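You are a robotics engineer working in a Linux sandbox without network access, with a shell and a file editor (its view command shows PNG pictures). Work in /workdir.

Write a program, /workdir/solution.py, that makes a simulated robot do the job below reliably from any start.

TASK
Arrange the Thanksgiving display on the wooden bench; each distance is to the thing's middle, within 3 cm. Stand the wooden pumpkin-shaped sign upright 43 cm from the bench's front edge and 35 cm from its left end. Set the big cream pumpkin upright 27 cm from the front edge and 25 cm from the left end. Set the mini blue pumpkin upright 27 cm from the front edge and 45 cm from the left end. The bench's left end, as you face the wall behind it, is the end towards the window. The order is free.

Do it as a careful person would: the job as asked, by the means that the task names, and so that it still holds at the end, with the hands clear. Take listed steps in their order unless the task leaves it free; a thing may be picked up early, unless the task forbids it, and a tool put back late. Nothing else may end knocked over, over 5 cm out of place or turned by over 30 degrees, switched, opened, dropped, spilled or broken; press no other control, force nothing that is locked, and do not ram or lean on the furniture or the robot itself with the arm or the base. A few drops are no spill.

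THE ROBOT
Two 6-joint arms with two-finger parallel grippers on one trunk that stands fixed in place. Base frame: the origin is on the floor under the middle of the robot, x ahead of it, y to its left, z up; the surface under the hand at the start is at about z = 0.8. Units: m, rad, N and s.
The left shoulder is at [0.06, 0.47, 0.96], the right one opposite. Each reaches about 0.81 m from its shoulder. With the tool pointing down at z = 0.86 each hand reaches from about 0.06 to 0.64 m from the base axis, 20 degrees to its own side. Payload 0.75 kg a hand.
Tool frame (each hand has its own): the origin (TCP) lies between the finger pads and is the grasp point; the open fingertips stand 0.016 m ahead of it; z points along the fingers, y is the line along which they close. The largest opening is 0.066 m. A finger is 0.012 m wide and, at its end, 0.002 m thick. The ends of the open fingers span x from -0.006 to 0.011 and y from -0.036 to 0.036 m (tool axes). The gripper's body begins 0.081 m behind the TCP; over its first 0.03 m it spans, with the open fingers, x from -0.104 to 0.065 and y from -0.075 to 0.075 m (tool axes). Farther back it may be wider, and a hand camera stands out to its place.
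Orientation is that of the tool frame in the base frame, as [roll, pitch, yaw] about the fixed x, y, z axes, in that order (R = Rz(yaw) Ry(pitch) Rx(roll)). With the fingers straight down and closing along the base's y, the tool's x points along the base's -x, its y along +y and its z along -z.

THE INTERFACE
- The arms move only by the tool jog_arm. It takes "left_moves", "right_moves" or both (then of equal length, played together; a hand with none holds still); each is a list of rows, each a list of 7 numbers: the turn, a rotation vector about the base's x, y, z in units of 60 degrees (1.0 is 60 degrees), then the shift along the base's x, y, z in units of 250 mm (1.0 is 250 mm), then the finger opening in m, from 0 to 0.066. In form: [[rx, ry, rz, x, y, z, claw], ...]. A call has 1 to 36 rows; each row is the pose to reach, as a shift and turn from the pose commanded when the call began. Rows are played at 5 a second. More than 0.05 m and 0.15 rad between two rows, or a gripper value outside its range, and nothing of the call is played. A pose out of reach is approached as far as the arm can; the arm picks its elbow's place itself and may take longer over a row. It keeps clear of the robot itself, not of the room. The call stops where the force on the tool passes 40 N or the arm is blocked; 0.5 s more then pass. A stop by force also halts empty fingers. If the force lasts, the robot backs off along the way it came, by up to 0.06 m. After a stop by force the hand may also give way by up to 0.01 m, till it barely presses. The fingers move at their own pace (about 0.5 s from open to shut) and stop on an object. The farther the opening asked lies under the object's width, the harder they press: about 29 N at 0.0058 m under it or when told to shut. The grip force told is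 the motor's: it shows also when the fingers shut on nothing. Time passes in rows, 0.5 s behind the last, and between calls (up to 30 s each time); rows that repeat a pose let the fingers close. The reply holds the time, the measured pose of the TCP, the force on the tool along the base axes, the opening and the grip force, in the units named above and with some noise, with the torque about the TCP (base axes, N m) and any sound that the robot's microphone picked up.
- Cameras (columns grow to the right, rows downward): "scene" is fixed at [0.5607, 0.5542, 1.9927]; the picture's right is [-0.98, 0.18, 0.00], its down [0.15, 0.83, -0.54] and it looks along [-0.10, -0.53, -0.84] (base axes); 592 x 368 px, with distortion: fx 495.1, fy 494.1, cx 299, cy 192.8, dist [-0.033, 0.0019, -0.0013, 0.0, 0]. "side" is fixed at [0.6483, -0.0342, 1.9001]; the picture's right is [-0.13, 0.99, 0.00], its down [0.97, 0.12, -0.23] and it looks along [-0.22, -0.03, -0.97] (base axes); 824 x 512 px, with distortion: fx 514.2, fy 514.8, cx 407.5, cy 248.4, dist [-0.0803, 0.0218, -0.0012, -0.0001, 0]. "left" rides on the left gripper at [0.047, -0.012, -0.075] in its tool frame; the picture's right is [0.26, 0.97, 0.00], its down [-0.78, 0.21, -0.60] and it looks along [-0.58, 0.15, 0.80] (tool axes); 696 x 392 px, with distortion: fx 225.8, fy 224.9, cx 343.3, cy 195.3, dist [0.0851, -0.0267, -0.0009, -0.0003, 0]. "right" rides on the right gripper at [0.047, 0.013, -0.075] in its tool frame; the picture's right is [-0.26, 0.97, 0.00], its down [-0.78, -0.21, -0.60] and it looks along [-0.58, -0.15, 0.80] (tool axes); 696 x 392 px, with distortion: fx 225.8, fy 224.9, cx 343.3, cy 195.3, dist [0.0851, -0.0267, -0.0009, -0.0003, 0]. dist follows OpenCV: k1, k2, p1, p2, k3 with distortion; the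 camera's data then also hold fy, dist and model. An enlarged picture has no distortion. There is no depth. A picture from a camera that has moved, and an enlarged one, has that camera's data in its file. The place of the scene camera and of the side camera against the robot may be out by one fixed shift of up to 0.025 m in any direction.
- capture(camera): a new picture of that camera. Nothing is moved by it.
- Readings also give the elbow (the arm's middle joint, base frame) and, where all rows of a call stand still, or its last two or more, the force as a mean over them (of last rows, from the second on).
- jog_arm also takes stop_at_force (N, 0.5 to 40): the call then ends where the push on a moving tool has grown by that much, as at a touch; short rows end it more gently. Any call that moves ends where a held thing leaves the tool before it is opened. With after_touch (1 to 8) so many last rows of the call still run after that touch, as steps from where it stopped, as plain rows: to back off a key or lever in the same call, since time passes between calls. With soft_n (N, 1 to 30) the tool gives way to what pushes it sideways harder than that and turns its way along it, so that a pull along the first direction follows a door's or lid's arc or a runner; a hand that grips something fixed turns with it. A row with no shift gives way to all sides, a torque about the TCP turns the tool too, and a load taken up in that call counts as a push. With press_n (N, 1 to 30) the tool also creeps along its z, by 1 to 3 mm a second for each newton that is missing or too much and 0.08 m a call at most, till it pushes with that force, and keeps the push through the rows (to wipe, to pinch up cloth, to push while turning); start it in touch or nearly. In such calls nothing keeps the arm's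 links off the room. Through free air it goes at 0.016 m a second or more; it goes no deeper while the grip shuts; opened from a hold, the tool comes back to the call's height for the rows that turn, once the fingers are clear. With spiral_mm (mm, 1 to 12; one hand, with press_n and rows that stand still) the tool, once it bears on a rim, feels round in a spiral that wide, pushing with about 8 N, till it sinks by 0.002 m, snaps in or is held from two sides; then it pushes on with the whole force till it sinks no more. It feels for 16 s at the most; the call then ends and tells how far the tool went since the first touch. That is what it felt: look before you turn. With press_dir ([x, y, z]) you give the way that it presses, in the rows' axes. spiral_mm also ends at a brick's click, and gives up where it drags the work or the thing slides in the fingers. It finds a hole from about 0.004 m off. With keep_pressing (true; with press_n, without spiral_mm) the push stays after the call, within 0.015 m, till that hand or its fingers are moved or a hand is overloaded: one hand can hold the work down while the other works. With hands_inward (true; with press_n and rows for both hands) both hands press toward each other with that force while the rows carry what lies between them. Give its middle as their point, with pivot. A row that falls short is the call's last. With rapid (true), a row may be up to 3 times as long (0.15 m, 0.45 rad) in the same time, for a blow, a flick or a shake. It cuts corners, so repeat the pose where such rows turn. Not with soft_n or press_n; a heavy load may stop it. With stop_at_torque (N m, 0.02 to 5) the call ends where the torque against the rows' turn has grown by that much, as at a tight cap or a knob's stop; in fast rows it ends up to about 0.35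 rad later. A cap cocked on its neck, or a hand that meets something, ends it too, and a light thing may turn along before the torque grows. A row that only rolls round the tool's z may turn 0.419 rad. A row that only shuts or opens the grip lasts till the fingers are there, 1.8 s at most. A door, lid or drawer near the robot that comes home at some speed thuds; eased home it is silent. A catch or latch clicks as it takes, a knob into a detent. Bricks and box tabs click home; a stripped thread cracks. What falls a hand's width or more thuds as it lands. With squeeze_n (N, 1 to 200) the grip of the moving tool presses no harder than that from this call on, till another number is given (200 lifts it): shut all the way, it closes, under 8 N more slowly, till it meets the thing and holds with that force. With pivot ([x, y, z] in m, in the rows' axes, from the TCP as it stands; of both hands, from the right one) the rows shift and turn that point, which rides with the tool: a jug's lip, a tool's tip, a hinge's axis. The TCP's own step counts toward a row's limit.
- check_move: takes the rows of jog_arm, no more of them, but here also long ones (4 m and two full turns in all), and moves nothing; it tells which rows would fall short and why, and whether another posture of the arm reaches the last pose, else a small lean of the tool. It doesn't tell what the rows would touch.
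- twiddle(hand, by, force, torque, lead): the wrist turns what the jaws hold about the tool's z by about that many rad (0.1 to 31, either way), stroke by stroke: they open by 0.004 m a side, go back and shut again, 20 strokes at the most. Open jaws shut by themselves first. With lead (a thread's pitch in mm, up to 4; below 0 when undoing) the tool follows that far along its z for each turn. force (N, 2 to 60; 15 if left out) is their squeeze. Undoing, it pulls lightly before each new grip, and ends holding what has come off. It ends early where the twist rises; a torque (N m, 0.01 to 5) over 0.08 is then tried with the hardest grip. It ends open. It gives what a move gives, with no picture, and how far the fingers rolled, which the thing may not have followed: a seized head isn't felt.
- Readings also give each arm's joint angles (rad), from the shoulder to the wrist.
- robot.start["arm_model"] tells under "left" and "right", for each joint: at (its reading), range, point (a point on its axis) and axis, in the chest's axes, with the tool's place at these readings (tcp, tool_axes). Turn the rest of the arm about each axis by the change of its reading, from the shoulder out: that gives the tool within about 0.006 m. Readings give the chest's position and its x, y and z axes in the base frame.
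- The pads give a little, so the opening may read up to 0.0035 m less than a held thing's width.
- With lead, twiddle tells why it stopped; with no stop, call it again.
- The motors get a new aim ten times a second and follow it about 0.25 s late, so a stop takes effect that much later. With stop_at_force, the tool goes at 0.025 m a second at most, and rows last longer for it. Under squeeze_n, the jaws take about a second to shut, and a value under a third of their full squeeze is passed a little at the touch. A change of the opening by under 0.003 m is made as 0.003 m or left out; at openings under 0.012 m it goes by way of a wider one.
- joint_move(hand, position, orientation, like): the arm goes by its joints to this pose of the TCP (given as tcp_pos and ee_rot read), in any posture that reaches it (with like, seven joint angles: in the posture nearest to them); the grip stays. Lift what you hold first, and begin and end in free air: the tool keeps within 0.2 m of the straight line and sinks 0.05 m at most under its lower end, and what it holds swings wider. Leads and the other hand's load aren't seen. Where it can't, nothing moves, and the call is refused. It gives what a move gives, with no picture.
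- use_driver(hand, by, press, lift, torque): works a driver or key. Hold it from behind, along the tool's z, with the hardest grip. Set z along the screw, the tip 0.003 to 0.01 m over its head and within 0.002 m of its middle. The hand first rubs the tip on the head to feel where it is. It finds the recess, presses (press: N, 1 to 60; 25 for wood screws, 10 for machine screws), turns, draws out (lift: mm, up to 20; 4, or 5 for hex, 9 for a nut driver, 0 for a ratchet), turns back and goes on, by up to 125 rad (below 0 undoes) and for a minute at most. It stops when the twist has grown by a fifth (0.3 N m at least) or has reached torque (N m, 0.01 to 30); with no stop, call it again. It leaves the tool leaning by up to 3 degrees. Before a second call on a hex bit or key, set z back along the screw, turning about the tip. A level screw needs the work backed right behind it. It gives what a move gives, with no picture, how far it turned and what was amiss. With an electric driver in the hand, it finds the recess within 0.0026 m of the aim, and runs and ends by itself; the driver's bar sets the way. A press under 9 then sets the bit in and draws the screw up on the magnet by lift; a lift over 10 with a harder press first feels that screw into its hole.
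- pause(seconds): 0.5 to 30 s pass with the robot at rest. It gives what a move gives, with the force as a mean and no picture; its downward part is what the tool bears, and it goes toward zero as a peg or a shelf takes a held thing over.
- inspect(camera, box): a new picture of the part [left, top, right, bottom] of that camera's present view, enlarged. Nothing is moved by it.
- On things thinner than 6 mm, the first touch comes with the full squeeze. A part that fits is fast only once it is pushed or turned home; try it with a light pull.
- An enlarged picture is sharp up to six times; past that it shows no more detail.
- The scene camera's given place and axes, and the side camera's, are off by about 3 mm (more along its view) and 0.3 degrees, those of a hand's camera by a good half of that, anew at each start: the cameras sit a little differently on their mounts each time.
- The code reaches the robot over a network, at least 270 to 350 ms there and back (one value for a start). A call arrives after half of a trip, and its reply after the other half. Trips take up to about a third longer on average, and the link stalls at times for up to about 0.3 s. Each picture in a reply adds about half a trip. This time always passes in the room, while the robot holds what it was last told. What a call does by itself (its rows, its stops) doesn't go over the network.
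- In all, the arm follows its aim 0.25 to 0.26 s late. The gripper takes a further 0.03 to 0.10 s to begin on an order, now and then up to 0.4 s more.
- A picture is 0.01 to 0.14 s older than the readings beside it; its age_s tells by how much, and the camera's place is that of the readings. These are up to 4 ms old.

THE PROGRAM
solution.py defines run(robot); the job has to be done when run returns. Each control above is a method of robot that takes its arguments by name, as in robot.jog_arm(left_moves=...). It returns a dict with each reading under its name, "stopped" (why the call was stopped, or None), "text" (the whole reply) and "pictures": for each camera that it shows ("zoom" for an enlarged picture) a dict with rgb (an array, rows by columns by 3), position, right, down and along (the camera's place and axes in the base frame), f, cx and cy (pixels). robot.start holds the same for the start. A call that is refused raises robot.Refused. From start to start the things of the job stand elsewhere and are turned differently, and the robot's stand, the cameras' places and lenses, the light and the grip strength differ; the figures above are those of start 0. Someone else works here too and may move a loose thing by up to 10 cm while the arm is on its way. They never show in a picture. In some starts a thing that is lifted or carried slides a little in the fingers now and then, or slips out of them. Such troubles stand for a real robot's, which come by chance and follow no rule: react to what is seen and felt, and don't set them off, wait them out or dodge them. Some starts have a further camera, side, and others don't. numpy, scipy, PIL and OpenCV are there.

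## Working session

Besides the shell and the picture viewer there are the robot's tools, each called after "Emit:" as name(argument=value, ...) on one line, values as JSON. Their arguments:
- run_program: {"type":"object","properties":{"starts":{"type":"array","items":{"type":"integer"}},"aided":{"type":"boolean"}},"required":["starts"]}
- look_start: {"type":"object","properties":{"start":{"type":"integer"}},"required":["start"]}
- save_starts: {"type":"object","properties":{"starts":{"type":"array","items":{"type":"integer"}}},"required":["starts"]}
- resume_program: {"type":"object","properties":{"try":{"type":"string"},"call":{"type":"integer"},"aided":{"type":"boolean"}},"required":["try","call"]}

Start 0 reads:
time_s: 0.0
left_tcp_pos: [0.2794, 0.0786, 1.0902]
left_ee_rot: [3.131, -0.005, 3.141]
left_wrist_force: [-0.5, -0.2, -0.1]
left_ft_torque: [0.04, 0.01, 0.01]
left_grip_width: 0.066
left_finger_force: 0.1
left_joint angles: [1.059, 0.351, 0.0, 0.988, 0.0, 1.815, 1.059]
left_elbow: [0.138, 0.331, 1.2209]
right_tcp_pos: [0.2725, -0.7651, 1.0786]
right_ee_rot: [3.119, -0.016, 3.142]
right_wrist_force: [-0.2, -0.6, -0.5]
right_ft_torque: [0.0, -0.04, 0.02]
right_grip_width: 0.066
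right_finger_force: 0.0
right_joint angles: [-0.946, 0.035, 0.0, 1.468, 0.0, 1.667, -0.948]
right_elbow: [0.1011, -0.527, 1.2581]
chest position: [0.0001, 0.0, 0.9599]
chest axes: [[1.0, 0.0, 0.0], [0.0, 1.0, 0.0], [0.0, 0.0, 1.0]]
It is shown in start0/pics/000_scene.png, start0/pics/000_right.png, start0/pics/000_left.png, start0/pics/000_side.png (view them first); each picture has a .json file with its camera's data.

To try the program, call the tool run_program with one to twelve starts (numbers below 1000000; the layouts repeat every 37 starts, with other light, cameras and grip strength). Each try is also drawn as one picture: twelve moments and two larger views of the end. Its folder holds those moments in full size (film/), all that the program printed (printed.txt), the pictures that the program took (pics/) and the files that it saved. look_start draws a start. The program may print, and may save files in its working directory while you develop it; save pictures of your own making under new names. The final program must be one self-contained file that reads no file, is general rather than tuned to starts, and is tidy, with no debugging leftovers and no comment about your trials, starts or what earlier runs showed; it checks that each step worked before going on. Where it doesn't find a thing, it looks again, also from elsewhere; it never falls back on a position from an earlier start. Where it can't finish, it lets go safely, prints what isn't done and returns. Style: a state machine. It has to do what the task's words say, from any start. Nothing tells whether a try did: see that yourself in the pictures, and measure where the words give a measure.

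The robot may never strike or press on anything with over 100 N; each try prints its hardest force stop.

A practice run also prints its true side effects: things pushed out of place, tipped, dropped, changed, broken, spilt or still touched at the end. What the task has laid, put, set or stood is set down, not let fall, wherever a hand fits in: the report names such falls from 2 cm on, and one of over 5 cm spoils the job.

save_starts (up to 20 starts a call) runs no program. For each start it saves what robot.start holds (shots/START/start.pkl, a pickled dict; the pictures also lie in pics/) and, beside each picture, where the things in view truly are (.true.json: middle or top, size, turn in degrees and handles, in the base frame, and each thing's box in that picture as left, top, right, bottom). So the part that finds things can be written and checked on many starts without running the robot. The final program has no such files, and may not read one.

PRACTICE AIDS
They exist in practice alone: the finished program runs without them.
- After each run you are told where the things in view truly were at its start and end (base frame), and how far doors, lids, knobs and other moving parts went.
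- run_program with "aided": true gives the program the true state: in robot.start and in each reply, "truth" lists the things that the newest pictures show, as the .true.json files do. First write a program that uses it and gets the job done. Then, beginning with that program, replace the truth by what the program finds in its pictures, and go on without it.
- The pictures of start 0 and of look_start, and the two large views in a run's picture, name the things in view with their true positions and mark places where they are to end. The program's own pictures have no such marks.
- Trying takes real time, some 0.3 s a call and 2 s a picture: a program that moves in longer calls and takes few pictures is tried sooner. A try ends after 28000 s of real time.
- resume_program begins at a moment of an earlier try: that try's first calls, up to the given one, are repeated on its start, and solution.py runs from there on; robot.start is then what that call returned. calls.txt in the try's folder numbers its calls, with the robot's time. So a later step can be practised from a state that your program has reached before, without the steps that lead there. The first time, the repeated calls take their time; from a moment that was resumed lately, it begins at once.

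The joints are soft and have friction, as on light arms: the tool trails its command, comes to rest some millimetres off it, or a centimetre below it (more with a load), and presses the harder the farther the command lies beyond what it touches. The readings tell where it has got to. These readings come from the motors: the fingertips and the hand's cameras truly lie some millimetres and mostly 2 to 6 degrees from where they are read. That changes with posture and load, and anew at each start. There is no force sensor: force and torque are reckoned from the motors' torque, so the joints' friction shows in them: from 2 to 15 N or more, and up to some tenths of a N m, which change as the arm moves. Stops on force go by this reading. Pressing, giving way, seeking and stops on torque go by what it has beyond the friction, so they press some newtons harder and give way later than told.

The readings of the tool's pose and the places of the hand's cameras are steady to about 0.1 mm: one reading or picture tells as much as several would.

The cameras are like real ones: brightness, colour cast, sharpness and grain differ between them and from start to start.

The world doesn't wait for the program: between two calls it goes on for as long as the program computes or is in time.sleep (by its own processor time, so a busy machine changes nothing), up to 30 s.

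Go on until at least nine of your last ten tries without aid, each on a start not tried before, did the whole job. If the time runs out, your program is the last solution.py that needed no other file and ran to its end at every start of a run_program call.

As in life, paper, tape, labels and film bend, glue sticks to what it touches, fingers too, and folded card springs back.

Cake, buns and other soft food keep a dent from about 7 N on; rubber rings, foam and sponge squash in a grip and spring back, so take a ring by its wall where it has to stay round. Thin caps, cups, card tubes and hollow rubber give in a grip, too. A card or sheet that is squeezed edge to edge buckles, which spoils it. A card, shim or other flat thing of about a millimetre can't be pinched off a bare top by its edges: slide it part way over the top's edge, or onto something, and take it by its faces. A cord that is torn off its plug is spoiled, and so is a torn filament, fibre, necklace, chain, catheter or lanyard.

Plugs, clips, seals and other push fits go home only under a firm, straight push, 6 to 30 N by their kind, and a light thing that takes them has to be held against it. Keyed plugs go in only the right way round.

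```bash
cd /workdir; ls -laR . | head -50; cat start0/pics/*.json; nproc; python3 -c "import cv2, scipy, numpy; print(cv2.__version__, scipy.__version__, numpy.__version__)"; pip list 2>/dev/null
```

```text
.:
total 16
drwxr-xr-x  4 agent agent 4096 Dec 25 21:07 .
drwxr-xr-x 22 root  root  4096 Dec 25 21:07 ..
drwxr-xr-x  2 agent agent 4096 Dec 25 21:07 pics
drwxr-xr-x  3 agent agent 4096 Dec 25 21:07 start0

./pics:
total 8
drwxr-xr-x 2 agent agent 4096 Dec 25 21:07 .
drwxr-xr-x 4 agent agent 4096 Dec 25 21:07 ..

./start0:
total 12
drwxr-xr-x 3 agent agent 4096 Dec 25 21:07 .
drwxr-xr-x 4 agent agent 4096 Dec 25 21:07 ..
drwxr-xr-x 2 agent agent 4096 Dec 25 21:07 pics

./start0/pics:
total 1436
drwxr-xr-x 2 agent agent   4096 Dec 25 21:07 .
drwxr-xr-x 3 agent agent   4096 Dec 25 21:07 ..
-rw-r--r-- 1 agent agent    278 Jan  1  1970 000_left.json
-rw-r--r-- 1 agent agent 309557 Jan  1  1970 000_left.png
-rw-r--r-- 1 agent agent    278 Jan  1  1970 000_right.json
-rw-r--r-- 1 agent agent 345391 Jan  1  1970 000_right.png
-rw-r--r-- 1 agent agent    273 Jan  1  1970 000_scene.json
-rw-r--r-- 1 agent agent 304765 Jan  1  1970 000_scene.png
-rw-r--r-- 1 agent agent    279 Jan  1  1970 000_side.json
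-rw-r--r-- 1 agent agent 478369 Jan  1  1970 000_side.png
{"position": [0.2326, 0.0657, 1.1663], "right": [-0.2548, 0.9669, 0.0115], "down": [0.7789, 0.1982, 0.5951], "along": [0.5731, 0.1606, -0.8036], "f": 225.8, "cx": 343.3, "cy": 195.3, "fy": 224.9, "dist": [0.0851, -0.0267, -0.0009, -0.0003, 0], "model": "radial", "age_s": 0.131}{"position": [0.2273, -0.7546, 1.1545], "right": [0.2574, 0.9661, 0.0178], "down": [0.7846, -0.2197, 0.5797], "along": [0.564, -0.1353, -0.8146], "f": 225.8, "cx": 343.3, "cy": 195.3, "fy": 224.9, "dist": [0.0851, -0.0267, -0.0009, -0.0003, 0], "model": "radial", "age_s": 0.13}{"position": [0.5607, 0.5542, 1.9927], "right": [-0.9837, 0.1796, 0.0], "down": [0.1509, 0.8263, -0.5427], "along": [-0.0975, -0.5339, -0.8399], "f": 495.1, "cx": 299.0, "cy": 192.8, "fy": 494.1, "dist": [-0.033, 0.0019, -0.0013, 0.0, 0], "model": "radial", "age_s": 0.132}{"position": [0.6483, -0.0342, 1.9001], "right": [-0.1256, 0.9921, 0.0], "down": [0.9665, 0.1224, -0.2255], "along": [-0.2237, -0.0283, -0.9742], "f": 514.2, "cx": 407.5, "cy": 248.4, "fy": 514.8, "dist": [-0.0803, 0.0218, -0.0012, -0.0001, 0], "model": "radial", "age_s": 0.117}2
4.12.0 1.16.1 2.3.5
```

View /workdir/start0/pics/000_scene.png

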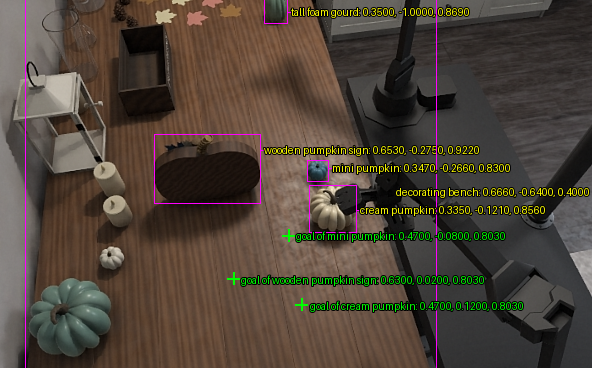

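View /workdir/start0/pics/000_side.png

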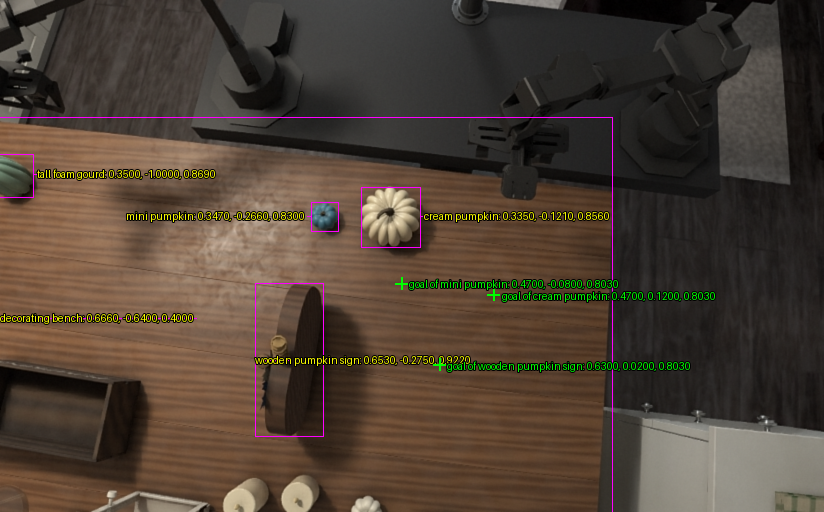

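View /workdir/start0/pics/000_left.png

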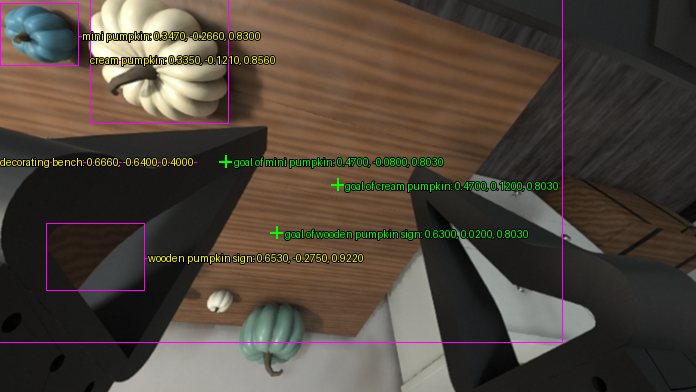

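View /workdir/start0/pics/000_right.png

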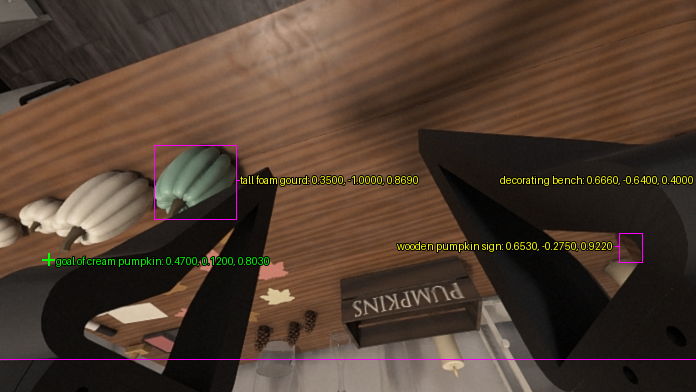

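Emit:
save_starts(starts=[0,1,2,3,4,5,6,7,8,9,10,11,12,13,14,15,16,17,18,19])

```text
shots/0: start.pkl, pics/000_scene.true.json, pics/000_right.true.json, pics/000_left.true.json, pics/000_side.true.json
shots/1: start.pkl, pics/000_scene.true.json, pics/000_right.true.json, pics/000_left.true.json, pics/000_side.true.json
shots/2: start.pkl, pics/000_scene.true.json, pics/000_right.true.json, pics/000_left.true.json, pics/000_side.true.json
shots/3: start.pkl, pics/000_scene.true.json, pics/000_right.true.json, pics/000_left.true.json, pics/000_side.true.json
shots/4: start.pkl, pics/000_scene.true.json, pics/000_right.true.json, pics/000_left.true.json, pics/000_side.true.json
shots/5: start.pkl, pics/000_scene.true.json, pics/000_right.true.json, pics/000_left.true.json, pics/000_side.true.json
shots/6: start.pkl, pics/000_scene.true.json, pics/000_right.true.json, pics/000_left.true.json, pics/000_side.true.json
shots/7: start.pkl, pics/000_scene.true.json, pics/000_right.true.json, pics/000_left.true.json, pics/000_side.true.json
shots/8: start.pkl, pics/000_scene.true.json, pics/000_right.true.json, pics/000_left.true.json, pics/000_side.true.json
shots/9: start.pkl, pics/000_scene.true.json, pics/000_right.true.json, pics/000_left.true.json, pics/000_side.true.json
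shots/10: start.pkl, pics/000_scene.true.json, pics/000_right.true.json, pics/000_left.true.json, pics/000_side.true.json
shots/11: start.pkl, pics/000_scene.true.json, pics/000_right.true.json, pics/000_left.true.json, pics/000_side.true.json
shots/12: start.pkl, pics/000_scene.true.json, pics/000_right.true.json, pics/000_left.true.json, pics/000_side.true.json
shots/13: start.pkl, pics/000_scene.true.json, pics/000_right.true.json, pics/000_left.true.json, pics/000_side.true.json
shots/14: start.pkl, pics/000_scene.true.json, pics/000_right.true.json, pics/000_left.true.json, pics/000_side.true.json
shots/15: start.pkl, pics/000_scene.true.json, pics/000_right.true.json, pics/000_left.true.json, pics/000_side.true.json
shots/16: start.pkl, pics/000_scene.true.json, pics/000_right.true.json, pics/000_left.true.json, pics/000_side.true.json
shots/17: start.pkl, pics/000_scene.true.json, pics/000_right.true.json, pics/000_left.true.json, pics/000_side.true.json
shots/18: start.pkl, pics/000_scene.true.json, pics/000_right.true.json, pics/000_left.true.json, pics/000_side.true.json
shots/19: start.pkl, pics/000_scene.true.json, pics/000_right.true.json, pics/000_left.true.json, pics/000_side.true.json
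```

Emit:
save_starts(starts=[20,21,22,23,24,25,26,27,28,29,30,31,32,33,34,35,36,37,38,39])

```text
shots/20: start.pkl, pics/000_scene.true.json, pics/000_right.true.json, pics/000_left.true.json, pics/000_side.true.json
shots/21: start.pkl, pics/000_scene.true.json, pics/000_right.true.json, pics/000_left.true.json, pics/000_side.true.json
shots/22: start.pkl, pics/000_scene.true.json, pics/000_right.true.json, pics/000_left.true.json, pics/000_side.true.json
shots/23: start.pkl, pics/000_scene.true.json, pics/000_right.true.json, pics/000_left.true.json, pics/000_side.true.json
shots/24: start.pkl, pics/000_scene.true.json, pics/000_right.true.json, pics/000_left.true.json, pics/000_side.true.json
shots/25: start.pkl, pics/000_scene.true.json, pics/000_right.true.json, pics/000_left.true.json, pics/000_side.true.json
shots/26: start.pkl, pics/000_scene.true.json, pics/000_right.true.json, pics/000_left.true.json, pics/000_side.true.json
shots/27: start.pkl, pics/000_scene.true.json, pics/000_right.true.json, pics/000_left.true.json, pics/000_side.true.json
shots/28: start.pkl, pics/000_scene.true.json, pics/000_right.true.json, pics/000_left.true.json, pics/000_side.true.json
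shots/29: start.pkl, pics/000_scene.true.json, pics/000_right.true.json, pics/000_left.true.json, pics/000_side.true.json
shots/30: start.pkl, pics/000_scene.true.json, pics/000_right.true.json, pics/000_left.true.json, pics/000_side.true.json
shots/31: start.pkl, pics/000_scene.true.json, pics/000_right.true.json, pics/000_left.true.json, pics/000_side.true.json
shots/32: start.pkl, pics/000_scene.true.json, pics/000_right.true.json, pics/000_left.true.json, pics/000_side.true.json
shots/33: start.pkl, pics/000_scene.true.json, pics/000_right.true.json, pics/000_left.true.json, pics/000_side.true.json
shots/34: start.pkl, pics/000_scene.true.json, pics/000_right.true.json, pics/000_left.true.json, pics/000_side.true.json
shots/35: start.pkl, pics/000_scene.true.json, pics/000_right.true.json, pics/000_left.true.json, pics/000_side.true.json
shots/36: start.pkl, pics/000_scene.true.json, pics/000_right.true.json, pics/000_left.true.json, pics/000_side.true.json
shots/37: start.pkl, pics/000_scene.true.json, pics/000_right.true.json, pics/000_left.true.json, pics/000_side.true.json
shots/38: start.pkl, pics/000_scene.true.json, pics/000_right.true.json, pics/000_left.true.json, pics/000_side.true.json
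shots/39: start.pkl, pics/000_scene.true.json, pics/000_right.true.json, pics/000_left.true.json, pics/000_side.true.json
```

```bash
cd /workdir; ls -R shots/0; cat shots/0/pics/000_scene.true.json; echo; cat shots/0/pics/000_right.true.json; echo; python3 -c "
import pickle
s=pickle.load(open('shots/0/start.pkl','rb'))
for k,v in s.items():
    if k=='pictures':
        for c,p in v.items():
            print(c,{a:(b.shape if a=='rgb' else b) for a,b in p.items()})
    else: print(k,repr(v))
"
```

```text
shots/0:
pics
start.pkl

shots/0/pics:
000_left.json
000_left.png
000_left.true.json
000_right.json
000_right.png
000_right.true.json
000_scene.json
000_scene.png
000_scene.true.json
000_side.json
000_side.png
000_side.true.json
{"time_s": 0.0, "things": [{"name": "wooden pumpkin sign", "centre": [0.653, -0.275, 0.922], "size": [0.28, 0.066, 0.244], "yaw": 0.0, "tilt": 1, "foot_top_z": [0.799, 1.044], "box": [154, 134, 260, 203]}, {"name": "decorating bench", "centre": [0.666, -0.64, 0.4], "size": [0.932, 2.02, 0.8], "yaw": 0.0, "tilt": 0, "foot_top_z": [0.0, 0.8], "box": [25, -2, 436, 387]}, {"name": "cream pumpkin", "centre": [0.335, -0.121, 0.856], "size": [0.126, 0.125, 0.112], "yaw": -134.0, "tilt": 0, "foot_top_z": [0.8, 0.912], "box": [309, 185, 356, 232]}, {"name": "mini pumpkin", "centre": [0.347, -0.266, 0.83], "size": [0.058, 0.057, 0.059], "yaw": 69.0, "tilt": 0, "foot_top_z": [0.8, 0.859], "box": [307, 160, 328, 181]}, {"name": "tall foam gourd", "centre": [0.35, -1.0, 0.869], "size": [0.08, 0.081, 0.139], "yaw": 0.0, "tilt": 0, "foot_top_z": [0.8, 0.939], "box": [264, -3, 287, 23]}]}
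{"time_s": 0.0, "things": [{"name": "wooden pumpkin sign", "centre": [0.653, -0.275, 0.922], "size": [0.28, 0.066, 0.244], "yaw": 0.0, "tilt": 1, "foot_top_z": [0.799, 1.044], "box": [619, 233, 642, 262]}, {"name": "decorating bench", "centre": [0.666, -0.64, 0.4], "size": [0.932, 2.02, 0.8], "yaw": 0.0, "tilt": 0, "foot_top_z": [0.0, 0.8], "box": [-20, -4, 705, 359]}, {"name": "cream pumpkin", "centre": [0.335, -0.121, 0.856], "size": [0.126, 0.125, 0.112], "yaw": -134.0, "tilt": 0, "foot_top_z": [0.8, 0.912]}, {"name": "mini pumpkin", "centre": [0.347, -0.266, 0.83], "size": [0.058, 0.057, 0.059], "yaw": 69.0, "tilt": 0, "foot_top_z": [0.8, 0.859]}, {"name": "tall foam gourd", "centre": [0.35, -1.0, 0.869], "size": [0.08, 0.081, 0.139], "yaw": 0.0, "tilt": 0, "foot_top_z": [0.8, 0.939], "box": [154, 145, 236, 219]}]}
stopped None
text 'time_s: 0.0\nleft_tcp_pos: [0.2794, 0.0786, 1.0902]\nleft_ee_rot: [3.131, -0.005, 3.141]\nleft_wrist_force: [-0.5, -0.2, -0.1]\nleft_ft_torque: [0.04, 0.01, 0.01]\nleft_grip_width: 0.066\nleft_finger_force: 0.1\nleft_joint angles: [1.059, 0.351, 0.0, 0.988, 0.0, 1.815, 1.059]\nleft_elbow: [0.138, 0.331, 1.2209]\nright_tcp_pos: [0.2725, -0.7651, 1.0786]\nright_ee_rot: [3.119, -0.016, 3.142]\nright_wrist_force: [-0.2, -0.6, -0.5]\nright_ft_torque: [0.0, -0.04, 0.02]\nright_grip_width: 0.066\nright_finger_force: 0.0\nright_joint angles: [-0.946, 0.035, 0.0, 1.468, 0.0, 1.667, -0.948]\nright_elbow: [0.1011, -0.527, 1.2581]\nchest position: [0.0001, 0.0, 0.9599]\nchest axes: [[1.0, 0.0, 0.0], [0.0, 1.0, 0.0], [0.0, 0.0, 1.0]]'
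time_s 0.0
left_tcp_pos [0.2794, 0.0786, 1.0902]
left_ee_rot [3.131, -0.005, 3.141]
left_wrist_force [-0.5, -0.2, -0.1]
left_ft_torque [0.04, 0.01, 0.01]
left_grip_width 0.066
left_finger_force 0.1
left_joint angles [1.059, 0.351, 0.0, 0.988, 0.0, 1.815, 1.059]
left_elbow [0.138, 0.331, 1.2209]
right_tcp_pos [0.2725, -0.7651, 1.0786]
right_ee_rot [3.119, -0.016, 3.142]
right_wrist_force [-0.2, -0.6, -0.5]
right_ft_torque [0.0, -0.04, 0.02]
right_grip_width 0.066
right_finger_force 0.0
right_joint angles [-0.946, 0.035, 0.0, 1.468, 0.0, 1.667, -0.948]
right_elbow [0.1011, -0.527, 1.2581]
chest position [0.0001, 0.0, 0.9599]
chest axes [[1.0, 0.0, 0.0], [0.0, 1.0, 0.0], [0.0, 0.0, 1.0]]
scene {'position': array([0.5607, 0.5542, 1.9927]), 'right': array([-0.9837,  0.1796,  0.    ]), 'down': array([ 0.1509,  0.8263, -0.5427]), 'along': array([-0.0975, -0.5339, -0.8399]), 'f': 495.1, 'cx': 299.0, 'cy': 192.8, 'fy': 494.1, 'dist': array([-0.033 ,  0.0019, -0.0013,  0.    ,  0.    ]), 'model': 'radial', 'age_s': 0.132, 'rgb': (368, 592, 3)}
right {'position': array([ 0.2273, -0.7546,  1.1545]), 'right': array([0.2574, 0.9661, 0.0178]), 'down': array([ 0.7846, -0.2197,  0.5797]), 'along': array([ 0.564 , -0.1353, -0.8146]), 'f': 225.8, 'cx': 343.3, 'cy': 195.3, 'fy': 224.9, 'dist': array([ 0.0851, -0.0267, -0.0009, -0.0003,  0.    ]), 'model': 'radial', 'age_s': 0.13, 'rgb': (392, 696, 3)}
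left {'position': array([0.2326, 0.0657, 1.1663]), 'right': array([-0.2548,  0.9669,  0.0115]), 'down': array([0.7789, 0.1982, 0.5951]), 'along': array([ 0.5731,  0.1606, -0.8036]), 'f': 225.8, 'cx': 343.3, 'cy': 195.3, 'fy': 224.9, 'dist': array([ 0.0851, -0.0267, -0.0009, -0.0003,  0.    ]), 'model': 'radial', 'age_s': 0.131, 'rgb': (392, 696, 3)}
side {'position': array([ 0.6483, -0.0342,  1.9001]), 'right': array([-0.1256,  0.9921,  0.    ]), 'down': array([ 0.9665,  0.1224, -0.2255]), 'along': array([-0.2237, -0.0283, -0.9742]), 'f': 514.2, 'cx': 407.5, 'cy': 248.4, 'fy': 514.8, 'dist': array([-0.0803,  0.0218, -0.0012, -0.0001,  0.    ]), 'model': 'radial', 'age_s': 0.117, 'rgb': (512, 824, 3)}
arm_model {'left': {'at': [1.05959, 0.35151, 0.0, 0.98751, 0.00035, 1.81497, 1.05854], 'range': [[-3.05433, 3.05433], [-1.81514, 1.22173], [0.0, 0.0], [0.03491, 3.10669], [-3.05433, 3.05433], [-1.8326, 2.19911], [-3.05433, 3.05433]], 'point': [[0.06, 0.47, -0.048], [0.06, 0.47, 0.0], [0.06, 0.47, 0.0], [0.1379, 0.3312, 0.2612], [0.2331, 0.1614, 0.3071], [0.2807, 0.0765, 0.3301], [0.28, 0.0776, 0.2253]], 'axis': [[0.0, 0.0, -1.0], [0.8722, 0.4892, 0.0], [0.0, 0.0, 0.0], [0.8722, 0.4892, 0.0], [-0.4761, 0.8489, -0.2297], [0.8722, 0.4891, -0.0003], [0.0063, -0.0107, 0.9999]], 'slides': [False, False, False, False, False, False, False], 'tcp': [0.2795, 0.0786, 0.1303], 'tool_axes': [[-1.0, 0.0004, 0.0055], [0.0004, 0.9999, 0.0107], [-0.0055, 0.0107, -0.9999]]}, 'right': {'at': [-0.94667, 0.03491, 0.0, 1.4673, -0.0007, 1.66749, -0.94702], 'range': [[-3.05433, 3.05433], [-1.81514, 1.22173], [0.0, 0.0], [0.03491, 3.10669], [-3.05433, 3.05433], [-1.8326, 2.19911], [-3.05433, 3.05433]], 'point': [[0.06, -0.47, -0.0481], [0.06, -0.47, 0.0], [0.06, -0.47, 0.0], [0.1009, -0.5268, 0.2977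], [0.2175, -0.6887, 0.3114], [0.2758, -0.7697, 0.3182], [0.274, -0.7673, 0.2135]], 'axis': [[0.0, 0.0, 1.0], [0.8115, 0.5844, 0.0], [0.0, 0.0, 0.0], [0.8115, 0.5844, 0.0], [0.583, -0.8096, 0.0684], [0.8115, 0.5843, -0.0007], [-0.0171, 0.0225, -0.9996]], 'slides': [False, False, False, False, False, False, False], 'tcp': [0.2725, -0.7652, 0.1186], 'tool_axes': [[-0.9999, 0.0003, 0.0163], [0.0007, 0.9997, 0.0224], [-0.0163, 0.0225, -0.9996]]}}
```

```bash
cd /workdir; cat > tab.py <<'E'
import pickle, json, glob, numpy as np
for i in range(40):
    s=pickle.load(open(f'shots/{i}/start.pkl','rb'))
    th={}
    for f in glob.glob(f'shots/{i}/pics/*.true.json'):
        for t in json.load(open(f))['things']: th[t['name']]=t
    print(i, list(s['pictures']), s['left_tcp_pos'], s['right_tcp_pos'], s['chest position'], s['arm_model']['left']['point'][1])
    for n,t in sorted(th.items()):
        print('    ',n,t['centre'],t['size'],t['yaw'],t['tilt'],t['foot_top_z'])
E
python3 tab.py
```

```text
0 ['scene', 'right', 'left', 'side'] [0.2794, 0.0786, 1.0902] [0.2725, -0.7651, 1.0786] [0.0001, 0.0, 0.9599] [0.06, 0.47, 0.0]
     cream pumpkin [0.335, -0.121, 0.856] [0.126, 0.125, 0.112] -134.0 0 [0.8, 0.912]
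     decorating bench [0.666, -0.64, 0.4] [0.932, 2.02, 0.8] 0.0 0 [0.0, 0.8]
     mini pumpkin [0.347, -0.266, 0.83] [0.058, 0.057, 0.059] 69.0 0 [0.8, 0.859]
     tall foam gourd [0.35, -1.0, 0.869] [0.08, 0.081, 0.139] 0.0 0 [0.8, 0.939]
     wooden pumpkin sign [0.653, -0.275, 0.922] [0.28, 0.066, 0.244] 0.0 1 [0.799, 1.044]
1 ['scene', 'right', 'left', 'side'] [0.315, 0.1624, 1.0595] [0.3323, -0.7125, 1.0768] [0.0001, 0.0002, 0.96] [0.06, 0.47, 0.0]
     cream pumpkin [0.321, 0.02, 0.856] [0.126, 0.125, 0.112] -36.0 0 [0.8, 0.912]
     decorating bench [0.666, -0.54, 0.4] [0.932, 2.02, 0.8] 0.0 0 [0.0, 0.8]Traceback (most recent call last):
  File "/workdir/tab.py", line 9, in <module>
    print('    ',n,t['centre'],t['size'],t['yaw'],t['tilt'],t['foot_top_z'])
                               ~^^^^^^^^
KeyError: 'size'
```

```bash
cd /workdir; cat > mont.py <<'E'
import pickle, numpy as np, cv2, sys
def mont(ims, cols, w=None):
    h0,w0=ims[0].shape[:2]
    w=w or w0; h=int(h0*w/w0)
    ims=[cv2.resize(i,(w,h),interpolation=cv2.INTER_AREA) for i in ims]
    while len(ims)%cols: ims.append(np.zeros_like(ims[0]))
    return np.vstack([np.hstack(ims[i:i+cols]) for i in range(0,len(ims),cols)])
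if __name__=='__main__':
  for cam in ['scene','side','left','right']:
    for k,rg in enumerate([range(0,12),range(12,24),range(24,37)]):
        ims=[]
        for i in rg:
            s=pickle.load(open(f'shots/{i}/start.pkl','rb'))
            if cam in s['pictures']:
                im=s['pictures'][cam]['rgb'][...,::-1].copy()
                cv2.putText(im,str(i),(5,25),0,0.9,(0,255,255),2); ims.append(im)
        cv2.imwrite(f'pics/m_{cam}_{k}.png',mont(ims,3,592))
E
python3 mont.py
```

```text
(no output)
```

```bash
cd /workdir; cat shots/1/pics/000_scene.true.json; echo; cat > tab.py <<'E'
import pickle, json, glob, numpy as np
for i in range(40):
    s=pickle.load(open(f'shots/{i}/start.pkl','rb'))
    th={}
    for f in glob.glob(f'shots/{i}/pics/*.true.json'):
        for t in json.load(open(f))['things']: th.setdefault(t['name'],{}).update(t)
    print(i, 'side' in s['pictures'], s['left_tcp_pos'], s['right_tcp_pos'], s['chest position'], s['arm_model']['left']['point'][1], s['pictures']['scene']['position'], s['pictures']['scene']['rgb'].shape)
    print('    ',' | '.join(f"{n.split()[0]} {t.get('centre')} {t.get('yaw')}"+(f" {t.get('size')}" if i<3 else '') for n,t in sorted(th.items())))
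E
python3 tab.py
```

```text
{"time_s": 0.0, "things": [{"name": "wooden pumpkin sign", "centre": [0.637, -0.164, 0.922], "size": [0.28, 0.066, 0.244], "yaw": 0.0, "tilt": 1, "foot_top_z": [0.799, 1.044], "box": [85, 148, 243, 271]}, {"name": "decorating bench", "centre": [0.666, -0.54, 0.4], "size": [0.932, 2.02, 0.8], "yaw": 0.0, "tilt": 0, "foot_top_z": [0.0, 0.8], "box": [-7, -1, 585, 385]}, {"name": "cream pumpkin", "centre": [0.321, 0.02, 0.856], "size": [0.126, 0.125, 0.112], "yaw": -36.0, "tilt": 0, "foot_top_z": [0.8, 0.912], "box": [331, 183, 397, 248]}, {"name": "mini pumpkin", "centre": [0.34, -0.174, 0.83], "size": [0.058, 0.057, 0.059], "yaw": 137.0, "tilt": 0, "foot_top_z": [0.8, 0.859], "box": [286, 147, 314, 175]}, {"name": "tall foam gourd", "centre": [0.35, -0.9, 0.869], "size": [0.08, 0.081, 0.139], "yaw": 0.0, "tilt": 0, "foot_top_z": [0.8, 0.939], "box": [144, -2, 174, 14]}, {"name": "tall foam gourd", "centre": [0.35, -1.051, 0.869], "size": [0.08, 0.081, 0.139], "yaw": 0.0, "tilt": 0, "foot_top_z": [0.8, 0.939]}, {"name": "left bench drawer", "centre": [0.407, 0.073, 0.669], "handles": [[0.184, 0.073, 0.69]], "moves": "slides", "axis": [-1.0, 0.0, 0.0], "now": 0.0, "shut_open": [0.0, 0.36]}, {"name": "fabric maple leaf", "centre": [0.515, -0.963, 0.8], "corners": [[0.478, -0.939, 0.8], [0.469, -0.983, 0.8], [0.554, -0.994, 0.8], [0.556, -0.949, 0.8]], "top_z": 0.8, "own_corners": [[0.556, -0.949, 0.8], [0.478, -0.939, 0.8], [0.469, -0.983, 0.8], [0.554, -0.994, 0.8]], "lies_open": 1.0, "box": [84, 7, 115, 23]}]}
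0 True [0.2794, 0.0786, 1.0902] [0.2725, -0.7651, 1.0786] [0.0001, 0.0, 0.9599] [0.06, 0.47, 0.0] [0.5607 0.5542 1.9927] (368, 592, 3)
     cream [0.335, -0.121, 0.856] -134.0 [0.126, 0.125, 0.112] | decorating [0.666, -0.64, 0.4] 0.0 [0.932, 2.02, 0.8] | mini [0.347, -0.266, 0.83] 69.0 [0.058, 0.057, 0.059] | tall [0.35, -1.0, 0.869] 0.0 [0.08, 0.081, 0.139] | wooden [0.653, -0.275, 0.922] 0.0 [0.28, 0.066, 0.244]
1 True [0.315, 0.1624, 1.0595] [0.3323, -0.7125, 1.0768] [0.0001, 0.0002, 0.96] [0.06, 0.47, 0.0] [0.7186 0.4066 1.6329] (368, 592, 3)
     cream [0.321, 0.02, 0.856] -36.0 [0.126, 0.125, 0.112] | decorating [0.666, -0.54, 0.4] 0.0 [0.932, 2.02, 0.8] | fabric [0.515, -0.963, 0.8] None None | left [0.407, 0.073, 0.669] None None | mini [0.34, -0.174, 0.83] 137.0 [0.058, 0.057, 0.059] | tall [0.35, -1.051, 0.869] 0.0 [0.08, 0.081, 0.139] | wooden [0.637, -0.164, 0.922] 0.0 [0.28, 0.066, 0.244]
2 True [0.2641, 0.1203, 1.0745] [0.3575, -0.2158, 1.0286] [0.0, 0.0, 0.9602] [0.06, 0.47, 0.0] [0.9735 0.3921 1.3866] (368, 592, 3)
     cream [0.392, 0.014, 0.856] -117.0 [0.126, 0.125, 0.112] | decorating [0.666, -0.64, 0.4] 0.0 [0.932, 2.02, 0.8] | mini [0.412, -0.137, 0.83] -171.0 [0.058, 0.057, 0.059] | wooden [0.647, -0.174, 0.922] 0.0 [0.28, 0.066, 0.244]
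3 True [0.29, 0.0224, 1.0822] [0.3813, -0.3315, 1.0762] [0.0001, -0.0001, 0.9599] [0.06, 0.47, 0.0] [0.5921 0.3001 1.6194] (368, 592, 3)
     cream [0.262, -0.059, 0.856] -131.0 | decorating [0.666, -0.69, 0.4] 0.0 | mini [0.24, -0.221, 0.83] -11.0 | wooden [0.434, -0.265, 0.922] 0.0
4 True [0.2902, -0.007, 1.0268] [0.3777, -0.3579, 1.1089] [-0.0, -0.0002, 0.9601] [0.06, 0.47, 0.0] [0.8556 0.5173 1.9164] (368, 592, 3)
     cream [0.306, -0.209, 0.856] -110.0 | decorating [0.666, -0.69, 0.4] 0.0 | left [0.407, -0.077, 0.669] None | mini [0.325, -0.414, 0.83] 42.0 | wooden [0.645, -0.406, 0.922] 0.0
5 True [0.2901, 0.0039, 1.0264] [0.325, -0.2638, 1.122] [-0.0001, 0.0, 0.9601] [0.06, 0.47, 0.0] [0.5922 0.5397 1.9472] (368, 592, 3)
     cream [0.371, -0.227, 0.856] 88.0 | decorating [0.666, -0.69, 0.4] 0.0 | mini [0.392, -0.44, 0.83] -110.0 | wooden [0.626, -0.424, 0.922] 0.0
6 True [0.3347, 0.1153, 1.0278] [0.2986, -0.7433, 1.0163] [0.0001, 0.0, 0.9601] [0.06, 0.47, 0.0] [1.0075 0.3007 1.474 ] (368, 592, 3)
     cream [0.309, -0.044, 0.856] 36.0 | decorating [0.666, -0.59, 0.4] 0.0 | fabric [0.515, -1.013, 0.8] None | mini [0.327, -0.228, 0.83] 117.0 | tall [0.35, -1.101, 0.869] 0.0 | wooden [0.614, -0.25, 0.922] 0.0
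7 True [0.3539, 0.0159, 1.0261] [0.3481, -0.3325, 1.0906] [-0.0002, 0.0, 0.96] [0.06, 0.47, 0.0] [1.0091 0.2641 1.3924] (368, 592, 3)
     cream [0.369, -0.18, 0.856] 27.0 | decorating [0.666, -0.69, 0.4] 0.0 | mini [0.346, -0.396, 0.83] 138.0 | wooden [0.589, -0.39, 0.922] 0.0
8 True [0.2748, 0.0937, 1.0831] [0.3125, -0.1662, 1.1033] [0.0002, 0.0, 0.96] [0.06, 0.47, 0.0] [0.808  0.4375 1.3929] (368, 592, 3)
     cream [0.286, -0.011, 0.856] -4.0 | decorating [0.666, -0.64, 0.4] 0.0 | left [0.407, -0.027, 0.669] None | mini [0.249, -0.168, 0.83] 152.0 | wooden [0.445, -0.18, 0.922] 0.0
9 True [0.27, 0.1061, 1.0771] [0.2928, -0.7497, 1.0463] [-0.0001, 0.0, 0.9599] [0.06, 0.47, 0.0] [0.748  0.296  1.5684] (368, 592, 3)
     cream [0.364, 0.002, 0.856] -104.0 | decorating [0.666, -0.69, 0.4] 0.0 | mini [0.346, -0.147, 0.83] 90.0 | tall [0.35, -1.05, 0.869] 0.0 | wooden [0.565, -0.149, 0.922] 0.0
10 True [0.3381, 0.106, 1.0275] [0.3011, -0.7424, 1.0498] [0.0001, -0.0001, 0.96] [0.06, 0.47, 0.0] [ 0.9763 -0.2765  1.6784] (368, 592, 3)
     cream [0.284, 0.002, 0.856] -137.0 | decorating [0.666, -0.64, 0.4] 0.0 | left [0.407, -0.027, 0.669] None | mini [0.301, -0.153, 0.83] 162.0 | tall [0.35, -1.0, 0.869] 0.0 | wooden [0.566, -0.191, 0.922] 0.0
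11 True [0.3443, 0.083, 1.0268] [0.256, -0.7716, 1.0842] [-0.0002, 0.0, 0.9602] [0.06, 0.47, 0.0] [0.7438 0.2253 1.7744] (368, 592, 3)
     cream [0.352, -0.163, 0.856] 15.0 | decorating [0.666, -0.64, 0.4] 0.0 | mini [0.384, -0.319, 0.83] 149.0 | tall [0.35, -1.0, 0.869] 0.0 | wooden [0.66, -0.34, 0.922] 0.0
12 True [0.2836, 0.0609, 1.0573] [0.2977, -0.7437, 1.0867] [0.0001, 0.0001, 0.9599] [0.06, 0.47, 0.0] [0.9473 0.248  1.5455] (368, 592, 3)
     cream [0.309, -0.005, 0.856] -51.0 | decorating [0.666, -0.64, 0.4] 0.0 | left [0.407, -0.027, 0.669] None | mini [0.315, -0.17, 0.83] -82.0 | tall [0.35, -1.0, 0.869] 0.0 | wooden [0.644, -0.207, 0.922] 0.0
13 True [0.3491, 0.0621, 1.0259] [0.3231, -0.2665, 1.1024] [0.0, 0.0002, 0.9601] [0.06, 0.47, 0.0] [0.6912 0.3519 1.6325] (368, 592, 3)
     cream [0.346, -0.139, 0.856] 12.0 | decorating [0.666, -0.64, 0.4] 0.0 | mini [0.334, -0.276, 0.83] 101.0 | wooden [0.607, -0.316, 0.922] 0.0
14 True [0.3592, 0.2145, 1.053] [0.3447, -0.6951, 1.0159] [0.0, 0.0001, 0.9598] [0.06, 0.47, 0.0] [0.7811 0.2399 1.6877] (368, 592, 3)
     cream [0.359, 0.141, 0.856] 107.0 | decorating [0.666, -0.59, 0.4] 0.0 | fabric [0.515, -1.013, 0.8] None | mini [0.35, -0.075, 0.83] -5.0 | tall [0.35, -1.101, 0.869] 0.0 | wooden [0.587, -0.065, 0.922] 0.0
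15 True [0.3505, 0.0485, 1.0259] [0.3185, -0.2715, 1.1336] [-0.0001, -0.0001, 0.96] [0.06, 0.47, 0.0] [0.98   0.1385 1.4758] (368, 592, 3)
     cream [0.329, -0.153, 0.856] -159.0 | decorating [0.666, -0.69, 0.4] 0.0 | mini [0.33, -0.364, 0.83] -147.0 | wooden [0.553, -0.364, 0.922] 0.0
16 True [0.2797, 0.0753, 1.0825] [0.2926, -0.2003, 1.1306] [-0.0003, 0.0001, 0.9599] [0.06, 0.47, 0.0] [0.6773 0.2955 1.6078] (368, 592, 3)
     cream [0.271, -0.013, 0.856] -172.0 | decorating [0.666, -0.64, 0.4] 0.0 | left [0.407, -0.027, 0.669] None | mini [0.287, -0.171, 0.83] 51.0 | wooden [0.515, -0.19, 0.922] 0.0
17 True [0.3403, 0.1, 1.027] [0.3164, -0.1593, 1.0279] [-0.0002, -0.0, 0.96] [0.06, 0.47, 0.0] [0.9411 0.7629 1.6058] (368, 592, 3)
     cream [0.357, 0.041, 0.856] -34.0 | decorating [0.666, -0.64, 0.4] 0.0 | mini [0.355, -0.096, 0.83] -21.0 | wooden [0.604, -0.139, 0.922] 0.0
18 True [0.3263, 0.1379, 1.0277] [0.315, -0.1628, 1.0661] [0.0, 0.0, 0.96] [0.06, 0.47, 0.0] [0.8637 0.5405 1.4233] (368, 592, 3)
     cream [0.357, 0.094, 0.856] -162.0 | decorating [0.666, -0.64, 0.4] 0.0 | mini [0.351, -0.12, 0.83] 82.0 | wooden [0.66, -0.115, 0.922] 0.0
19 True [0.2712, 0.1035, 1.0966] [0.3652, -0.2035, 1.0287] [-0.0001, -0.0, 0.9601] [0.06, 0.47, 0.0] [0.2969 0.5032 1.54  ] (368, 592, 3)
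     cream [0.352, 0.053, 0.856] -89.0 | decorating [0.666, -0.69, 0.4] 0.0 | left [0.407, -0.077, 0.669] None | mini [0.362, -0.097, 0.83] 36.0 | wooden [0.602, -0.142, 0.922] 0.0
20 True [0.3419, 0.0929, 1.0275] [0.41, -0.2371, 1.028] [-0.0, 0.0002, 0.9601] [0.06, 0.47, 0.0] [0.9007 0.3503 1.4387] (368, 592, 3)
     cream [0.298, -0.004, 0.856] 93.0 | decorating [0.666, -0.64, 0.4] 0.0 | mini [0.293, -0.19, 0.83] 65.0 | wooden [0.576, -0.188, 0.922] 0.0
21 True [0.2813, 0.0729, 1.0662] [0.2735, -0.7627, 1.112] [-0.0001, -0.0001, 0.9599] [0.06, 0.47, 0.0] [0.6314 0.3768 1.6113] (368, 592, 3)
     cream [0.328, -0.087, 0.856] 59.0 | decorating [0.666, -0.64, 0.4] 0.0 | mini [0.34, -0.272, 0.83] 105.0 | tall [0.35, -1.0, 0.869] 0.0 | wooden [0.542, -0.26, 0.922] 0.0
22 True [0.2785, 0.082, 1.0877] [0.3082, -0.1748, 1.0615] [0.0002, -0.0, 0.9601] [0.06, 0.47, 0.0] [0.5282 0.4212 1.5909] (368, 592, 3)
     cream [0.372, 0.023, 0.856] -175.0 | decorating [0.666, -0.64, 0.4] 0.0 | mini [0.374, -0.162, 0.83] -72.0 | wooden [0.583, -0.153, 0.922] 0.0
23 True [0.3446, 0.0813, 1.027] [0.2822, -0.7588, 1.0494] [-0.0001, -0.0001, 0.9602] [0.06, 0.47, 0.0] [0.8842 0.5733 1.854 ] (368, 592, 3)
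     cream [0.352, -0.084, 0.856] -64.0 | decorating [0.666, -0.64, 0.4] 0.0 | mini [0.339, -0.231, 0.83] 151.0 | tall [0.35, -1.151, 0.869] 0.0 | wooden [0.612, -0.244, 0.922] 0.0
24 True [0.3091, 0.1726, 1.0947] [0.3504, -0.6878, 1.0143] [0.0001, 0.0001, 0.9598] [0.06, 0.47, 0.0] [0.4543 0.547  1.4647] (368, 592, 3)
     cream [0.266, 0.102, 0.856] 130.0 | decorating [0.666, -0.54, 0.4] 0.0 | fabric [0.515, -0.963, 0.8] None | mini [0.305, -0.095, 0.83] -34.0 | tall [0.35, -1.051, 0.869] 0.0 | wooden [0.543, -0.103, 0.922] 0.0
25 True [0.3424, 0.0913, 1.0269] [0.3046, -0.1819, 1.1113] [0.0001, 0.0001, 0.96] [0.06, 0.47, 0.0] [0.9544 0.3507 1.4778] (368, 592, 3)
     cream [0.309, 0.052, 0.856] 39.0 | decorating [0.666, -0.69, 0.4] 0.0 | mini [0.333, -0.106, 0.83] -10.0 | wooden [0.637, -0.145, 0.922] 0.0
26 True [0.2877, 0.0395, 1.0524] [0.274, -0.7635, 1.091] [-0.0, 0.0001, 0.9599] [0.06, 0.47, 0.0] [1.0051 0.6389 1.6992] (368, 592, 3)
     cream [0.371, -0.105, 0.856] -164.0 | decorating [0.666, -0.64, 0.4] 0.0 | mini [0.337, -0.259, 0.83] 14.0 | tall [0.35, -1.0, 0.869] 0.0 | wooden [0.578, -0.272, 0.922] 0.0
27 True [0.2901, 0.0108, 1.0265] [0.3277, -0.3553, 1.1396] [0.0001, -0.0, 0.96] [0.06, 0.47, 0.0] [0.7367 0.2361 1.635 ] (368, 592, 3)
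     cream [0.326, -0.199, 0.856] 0.0 | decorating [0.666, -0.69, 0.4] 0.0 | mini [0.335, -0.367, 0.83] 4.0 | wooden [0.555, -0.374, 0.922] 0.0
28 True [0.3735, 0.1893, 1.0279] [0.3521, -0.6852, 1.0217] [0.0001, -0.0001, 0.96] [0.06, 0.47, 0.0] [0.9213 0.5426 1.8141] (368, 592, 3)
     cream [0.276, 0.103, 0.856] 150.0 | decorating [0.666, -0.54, 0.4] 0.0 | fabric [0.515, -0.963, 0.8] None | left [0.407, 0.073, 0.669] None | mini [0.284, -0.094, 0.83] -12.0 | tall [0.35, -1.051, 0.869] 0.0 | wooden [0.48, -0.088, 0.922] 0.0
29 True [0.2716, 0.1025, 1.0975] [0.3682, -0.1971, 1.0283] [0.0001, 0.0, 0.96] [0.06, 0.47, 0.0] [0.7982 0.7876 1.6344] (368, 592, 3)
     cream [0.271, -0.007, 0.856] 33.0 | decorating [0.666, -0.64, 0.4] 0.0 | mini [0.304, -0.166, 0.83] 106.0 | wooden [0.541, -0.201, 0.922] 0.0
30 True [0.3428, 0.09, 1.0267] [0.3212, -0.1491, 1.0535] [0.0, 0.0001, 0.9602] [0.06, 0.47, 0.0] [0.8256 0.3209 1.5777] (368, 592, 3)
     cream [0.386, -0.012, 0.856] -77.0 | decorating [0.666, -0.64, 0.4] 0.0 | mini [0.357, -0.153, 0.83] -61.0 | wooden [0.643, -0.146, 0.922] 0.0
31 True [0.3422, 0.0912, 1.0273] [0.3439, -0.2379, 1.0289] [-0.0003, -0.0001, 0.9599] [0.06, 0.47, 0.0] [0.5272 0.6045 1.4042] (368, 592, 3)
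     cream [0.329, -0.061, 0.856] -24.0 | decorating [0.666, -0.64, 0.4] 0.0 | mini [0.352, -0.196, 0.83] 112.0 | wooden [0.568, -0.211, 0.922] 0.0
32 True [0.3676, 0.1999, 1.0285] [0.3345, -0.7075, 1.0149] [-0.0001, -0.0, 0.96] [0.06, 0.47, 0.0] [0.9647 0.5276 1.8921] (368, 592, 3)
     cream [0.353, 0.028, 0.856] -60.0 | decorating [0.666, -0.54, 0.4] 0.0 | fabric [0.515, -0.963, 0.8] None | left [0.407, 0.073, 0.669] None | mini [0.367, -0.154, 0.83] 163.0 | tall [0.35, -1.051, 0.869] 0.0 | wooden [0.603, -0.145, 0.922] 0.0
33 True [0.3385, 0.1028, 1.0269] [0.2983, -0.1909, 1.0965] [-0.0, 0.0, 0.9599] [0.06, 0.47, 0.0] [0.9464 0.3394 1.465 ] (368, 592, 3)
     cream [0.374, 0.036, 0.856] -119.0 | decorating [0.666, -0.64, 0.4] 0.0 | mini [0.352, -0.16, 0.83] 74.0 | wooden [0.633, -0.175, 0.922] 0.0
34 True [0.3504, 0.0528, 1.0274] [0.2245, -0.6822, 1.1329] [-0.0002, -0.0002, 0.9602] [0.06, 0.47, 0.0] [0.8027 0.3432 1.6436] (368, 592, 3)
     cream [0.351, -0.101, 0.856] -146.0 | decorating [0.666, -0.59, 0.4] 0.0 | mini [0.365, -0.292, 0.83] -153.0 | tall [0.35, -0.95, 0.869] 0.0 | wooden [0.575, -0.309, 0.922] 0.0
35 True [0.3222, 0.1468, 1.0275] [0.3187, -0.1549, 1.0278] [0.0, -0.0, 0.96] [0.06, 0.47, 0.0] [0.8007 0.4483 1.579 ] (368, 592, 3)
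     cream [0.346, 0.117, 0.856] -68.0 | decorating [0.666, -0.64, 0.4] 0.0 | mini [0.367, -0.076, 0.83] -23.0 | wooden [0.66, -0.085, 0.922] 0.0
36 True [0.2652, 0.1174, 1.0804] [0.3161, -0.73, 1.0786] [-0.0, 0.0, 0.96] [0.06, 0.47, 0.0] [0.7833 0.4252 1.5429] (368, 592, 3)
     cream [0.38, 0.008, 0.856] -126.0 | decorating [0.666, -0.59, 0.4] 0.0 | fabric [0.515, -1.013, 0.8] None | left [0.407, 0.023, 0.669] None | mini [0.345, -0.181, 0.83] -163.0 | tall [0.35, -1.101, 0.869] 0.0 | wooden [0.601, -0.184, 0.922] 0.0
37 True [0.2811, 0.0719, 1.0536] [0.2731, -0.7661, 1.0902] [-0.0001, 0.0001, 0.9601] [0.06, 0.47, 0.0] [0.8674 0.3031 1.6223] (368, 592, 3)
     cream [0.335, -0.121, 0.856] -134.0 | decorating [0.666, -0.64, 0.4] 0.0 | mini [0.347, -0.266, 0.83] 69.0 | tall [0.35, -1.0, 0.869] 0.0 | wooden [0.653, -0.275, 0.922] 0.0
38 True [0.3274, 0.1349, 1.0282] [0.3314, -0.7117, 1.0399] [-0.0001, 0.0002, 0.96] [0.06, 0.47, 0.0] [0.7883 0.3362 1.6636] (368, 592, 3)
     cream [0.321, 0.02, 0.856] -36.0 | decorating [0.666, -0.54, 0.4] 0.0 | fabric [0.515, -0.963, 0.8] None | mini [0.34, -0.174, 0.83] 137.0 | tall [0.35, -1.051, 0.869] 0.0 | wooden [0.637, -0.164, 0.922] 0.0
39 True [0.2765, 0.0883, 1.0685] [0.3087, -0.737, 1.0693] [-0.0001, -0.0, 0.9599] [0.06, 0.47, 0.0] [0.5721 0.3368 1.6878] (368, 592, 3)
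     cream [0.392, 0.014, 0.856] -117.0 | decorating [0.666, -0.64, 0.4] 0.0 | left [0.407, -0.027, 0.669] None | mini [0.412, -0.137, 0.83] -171.0 | tall [0.35, -1.0, 0.869] 0.0 | wooden [0.647, -0.174, 0.922] 0.0
```

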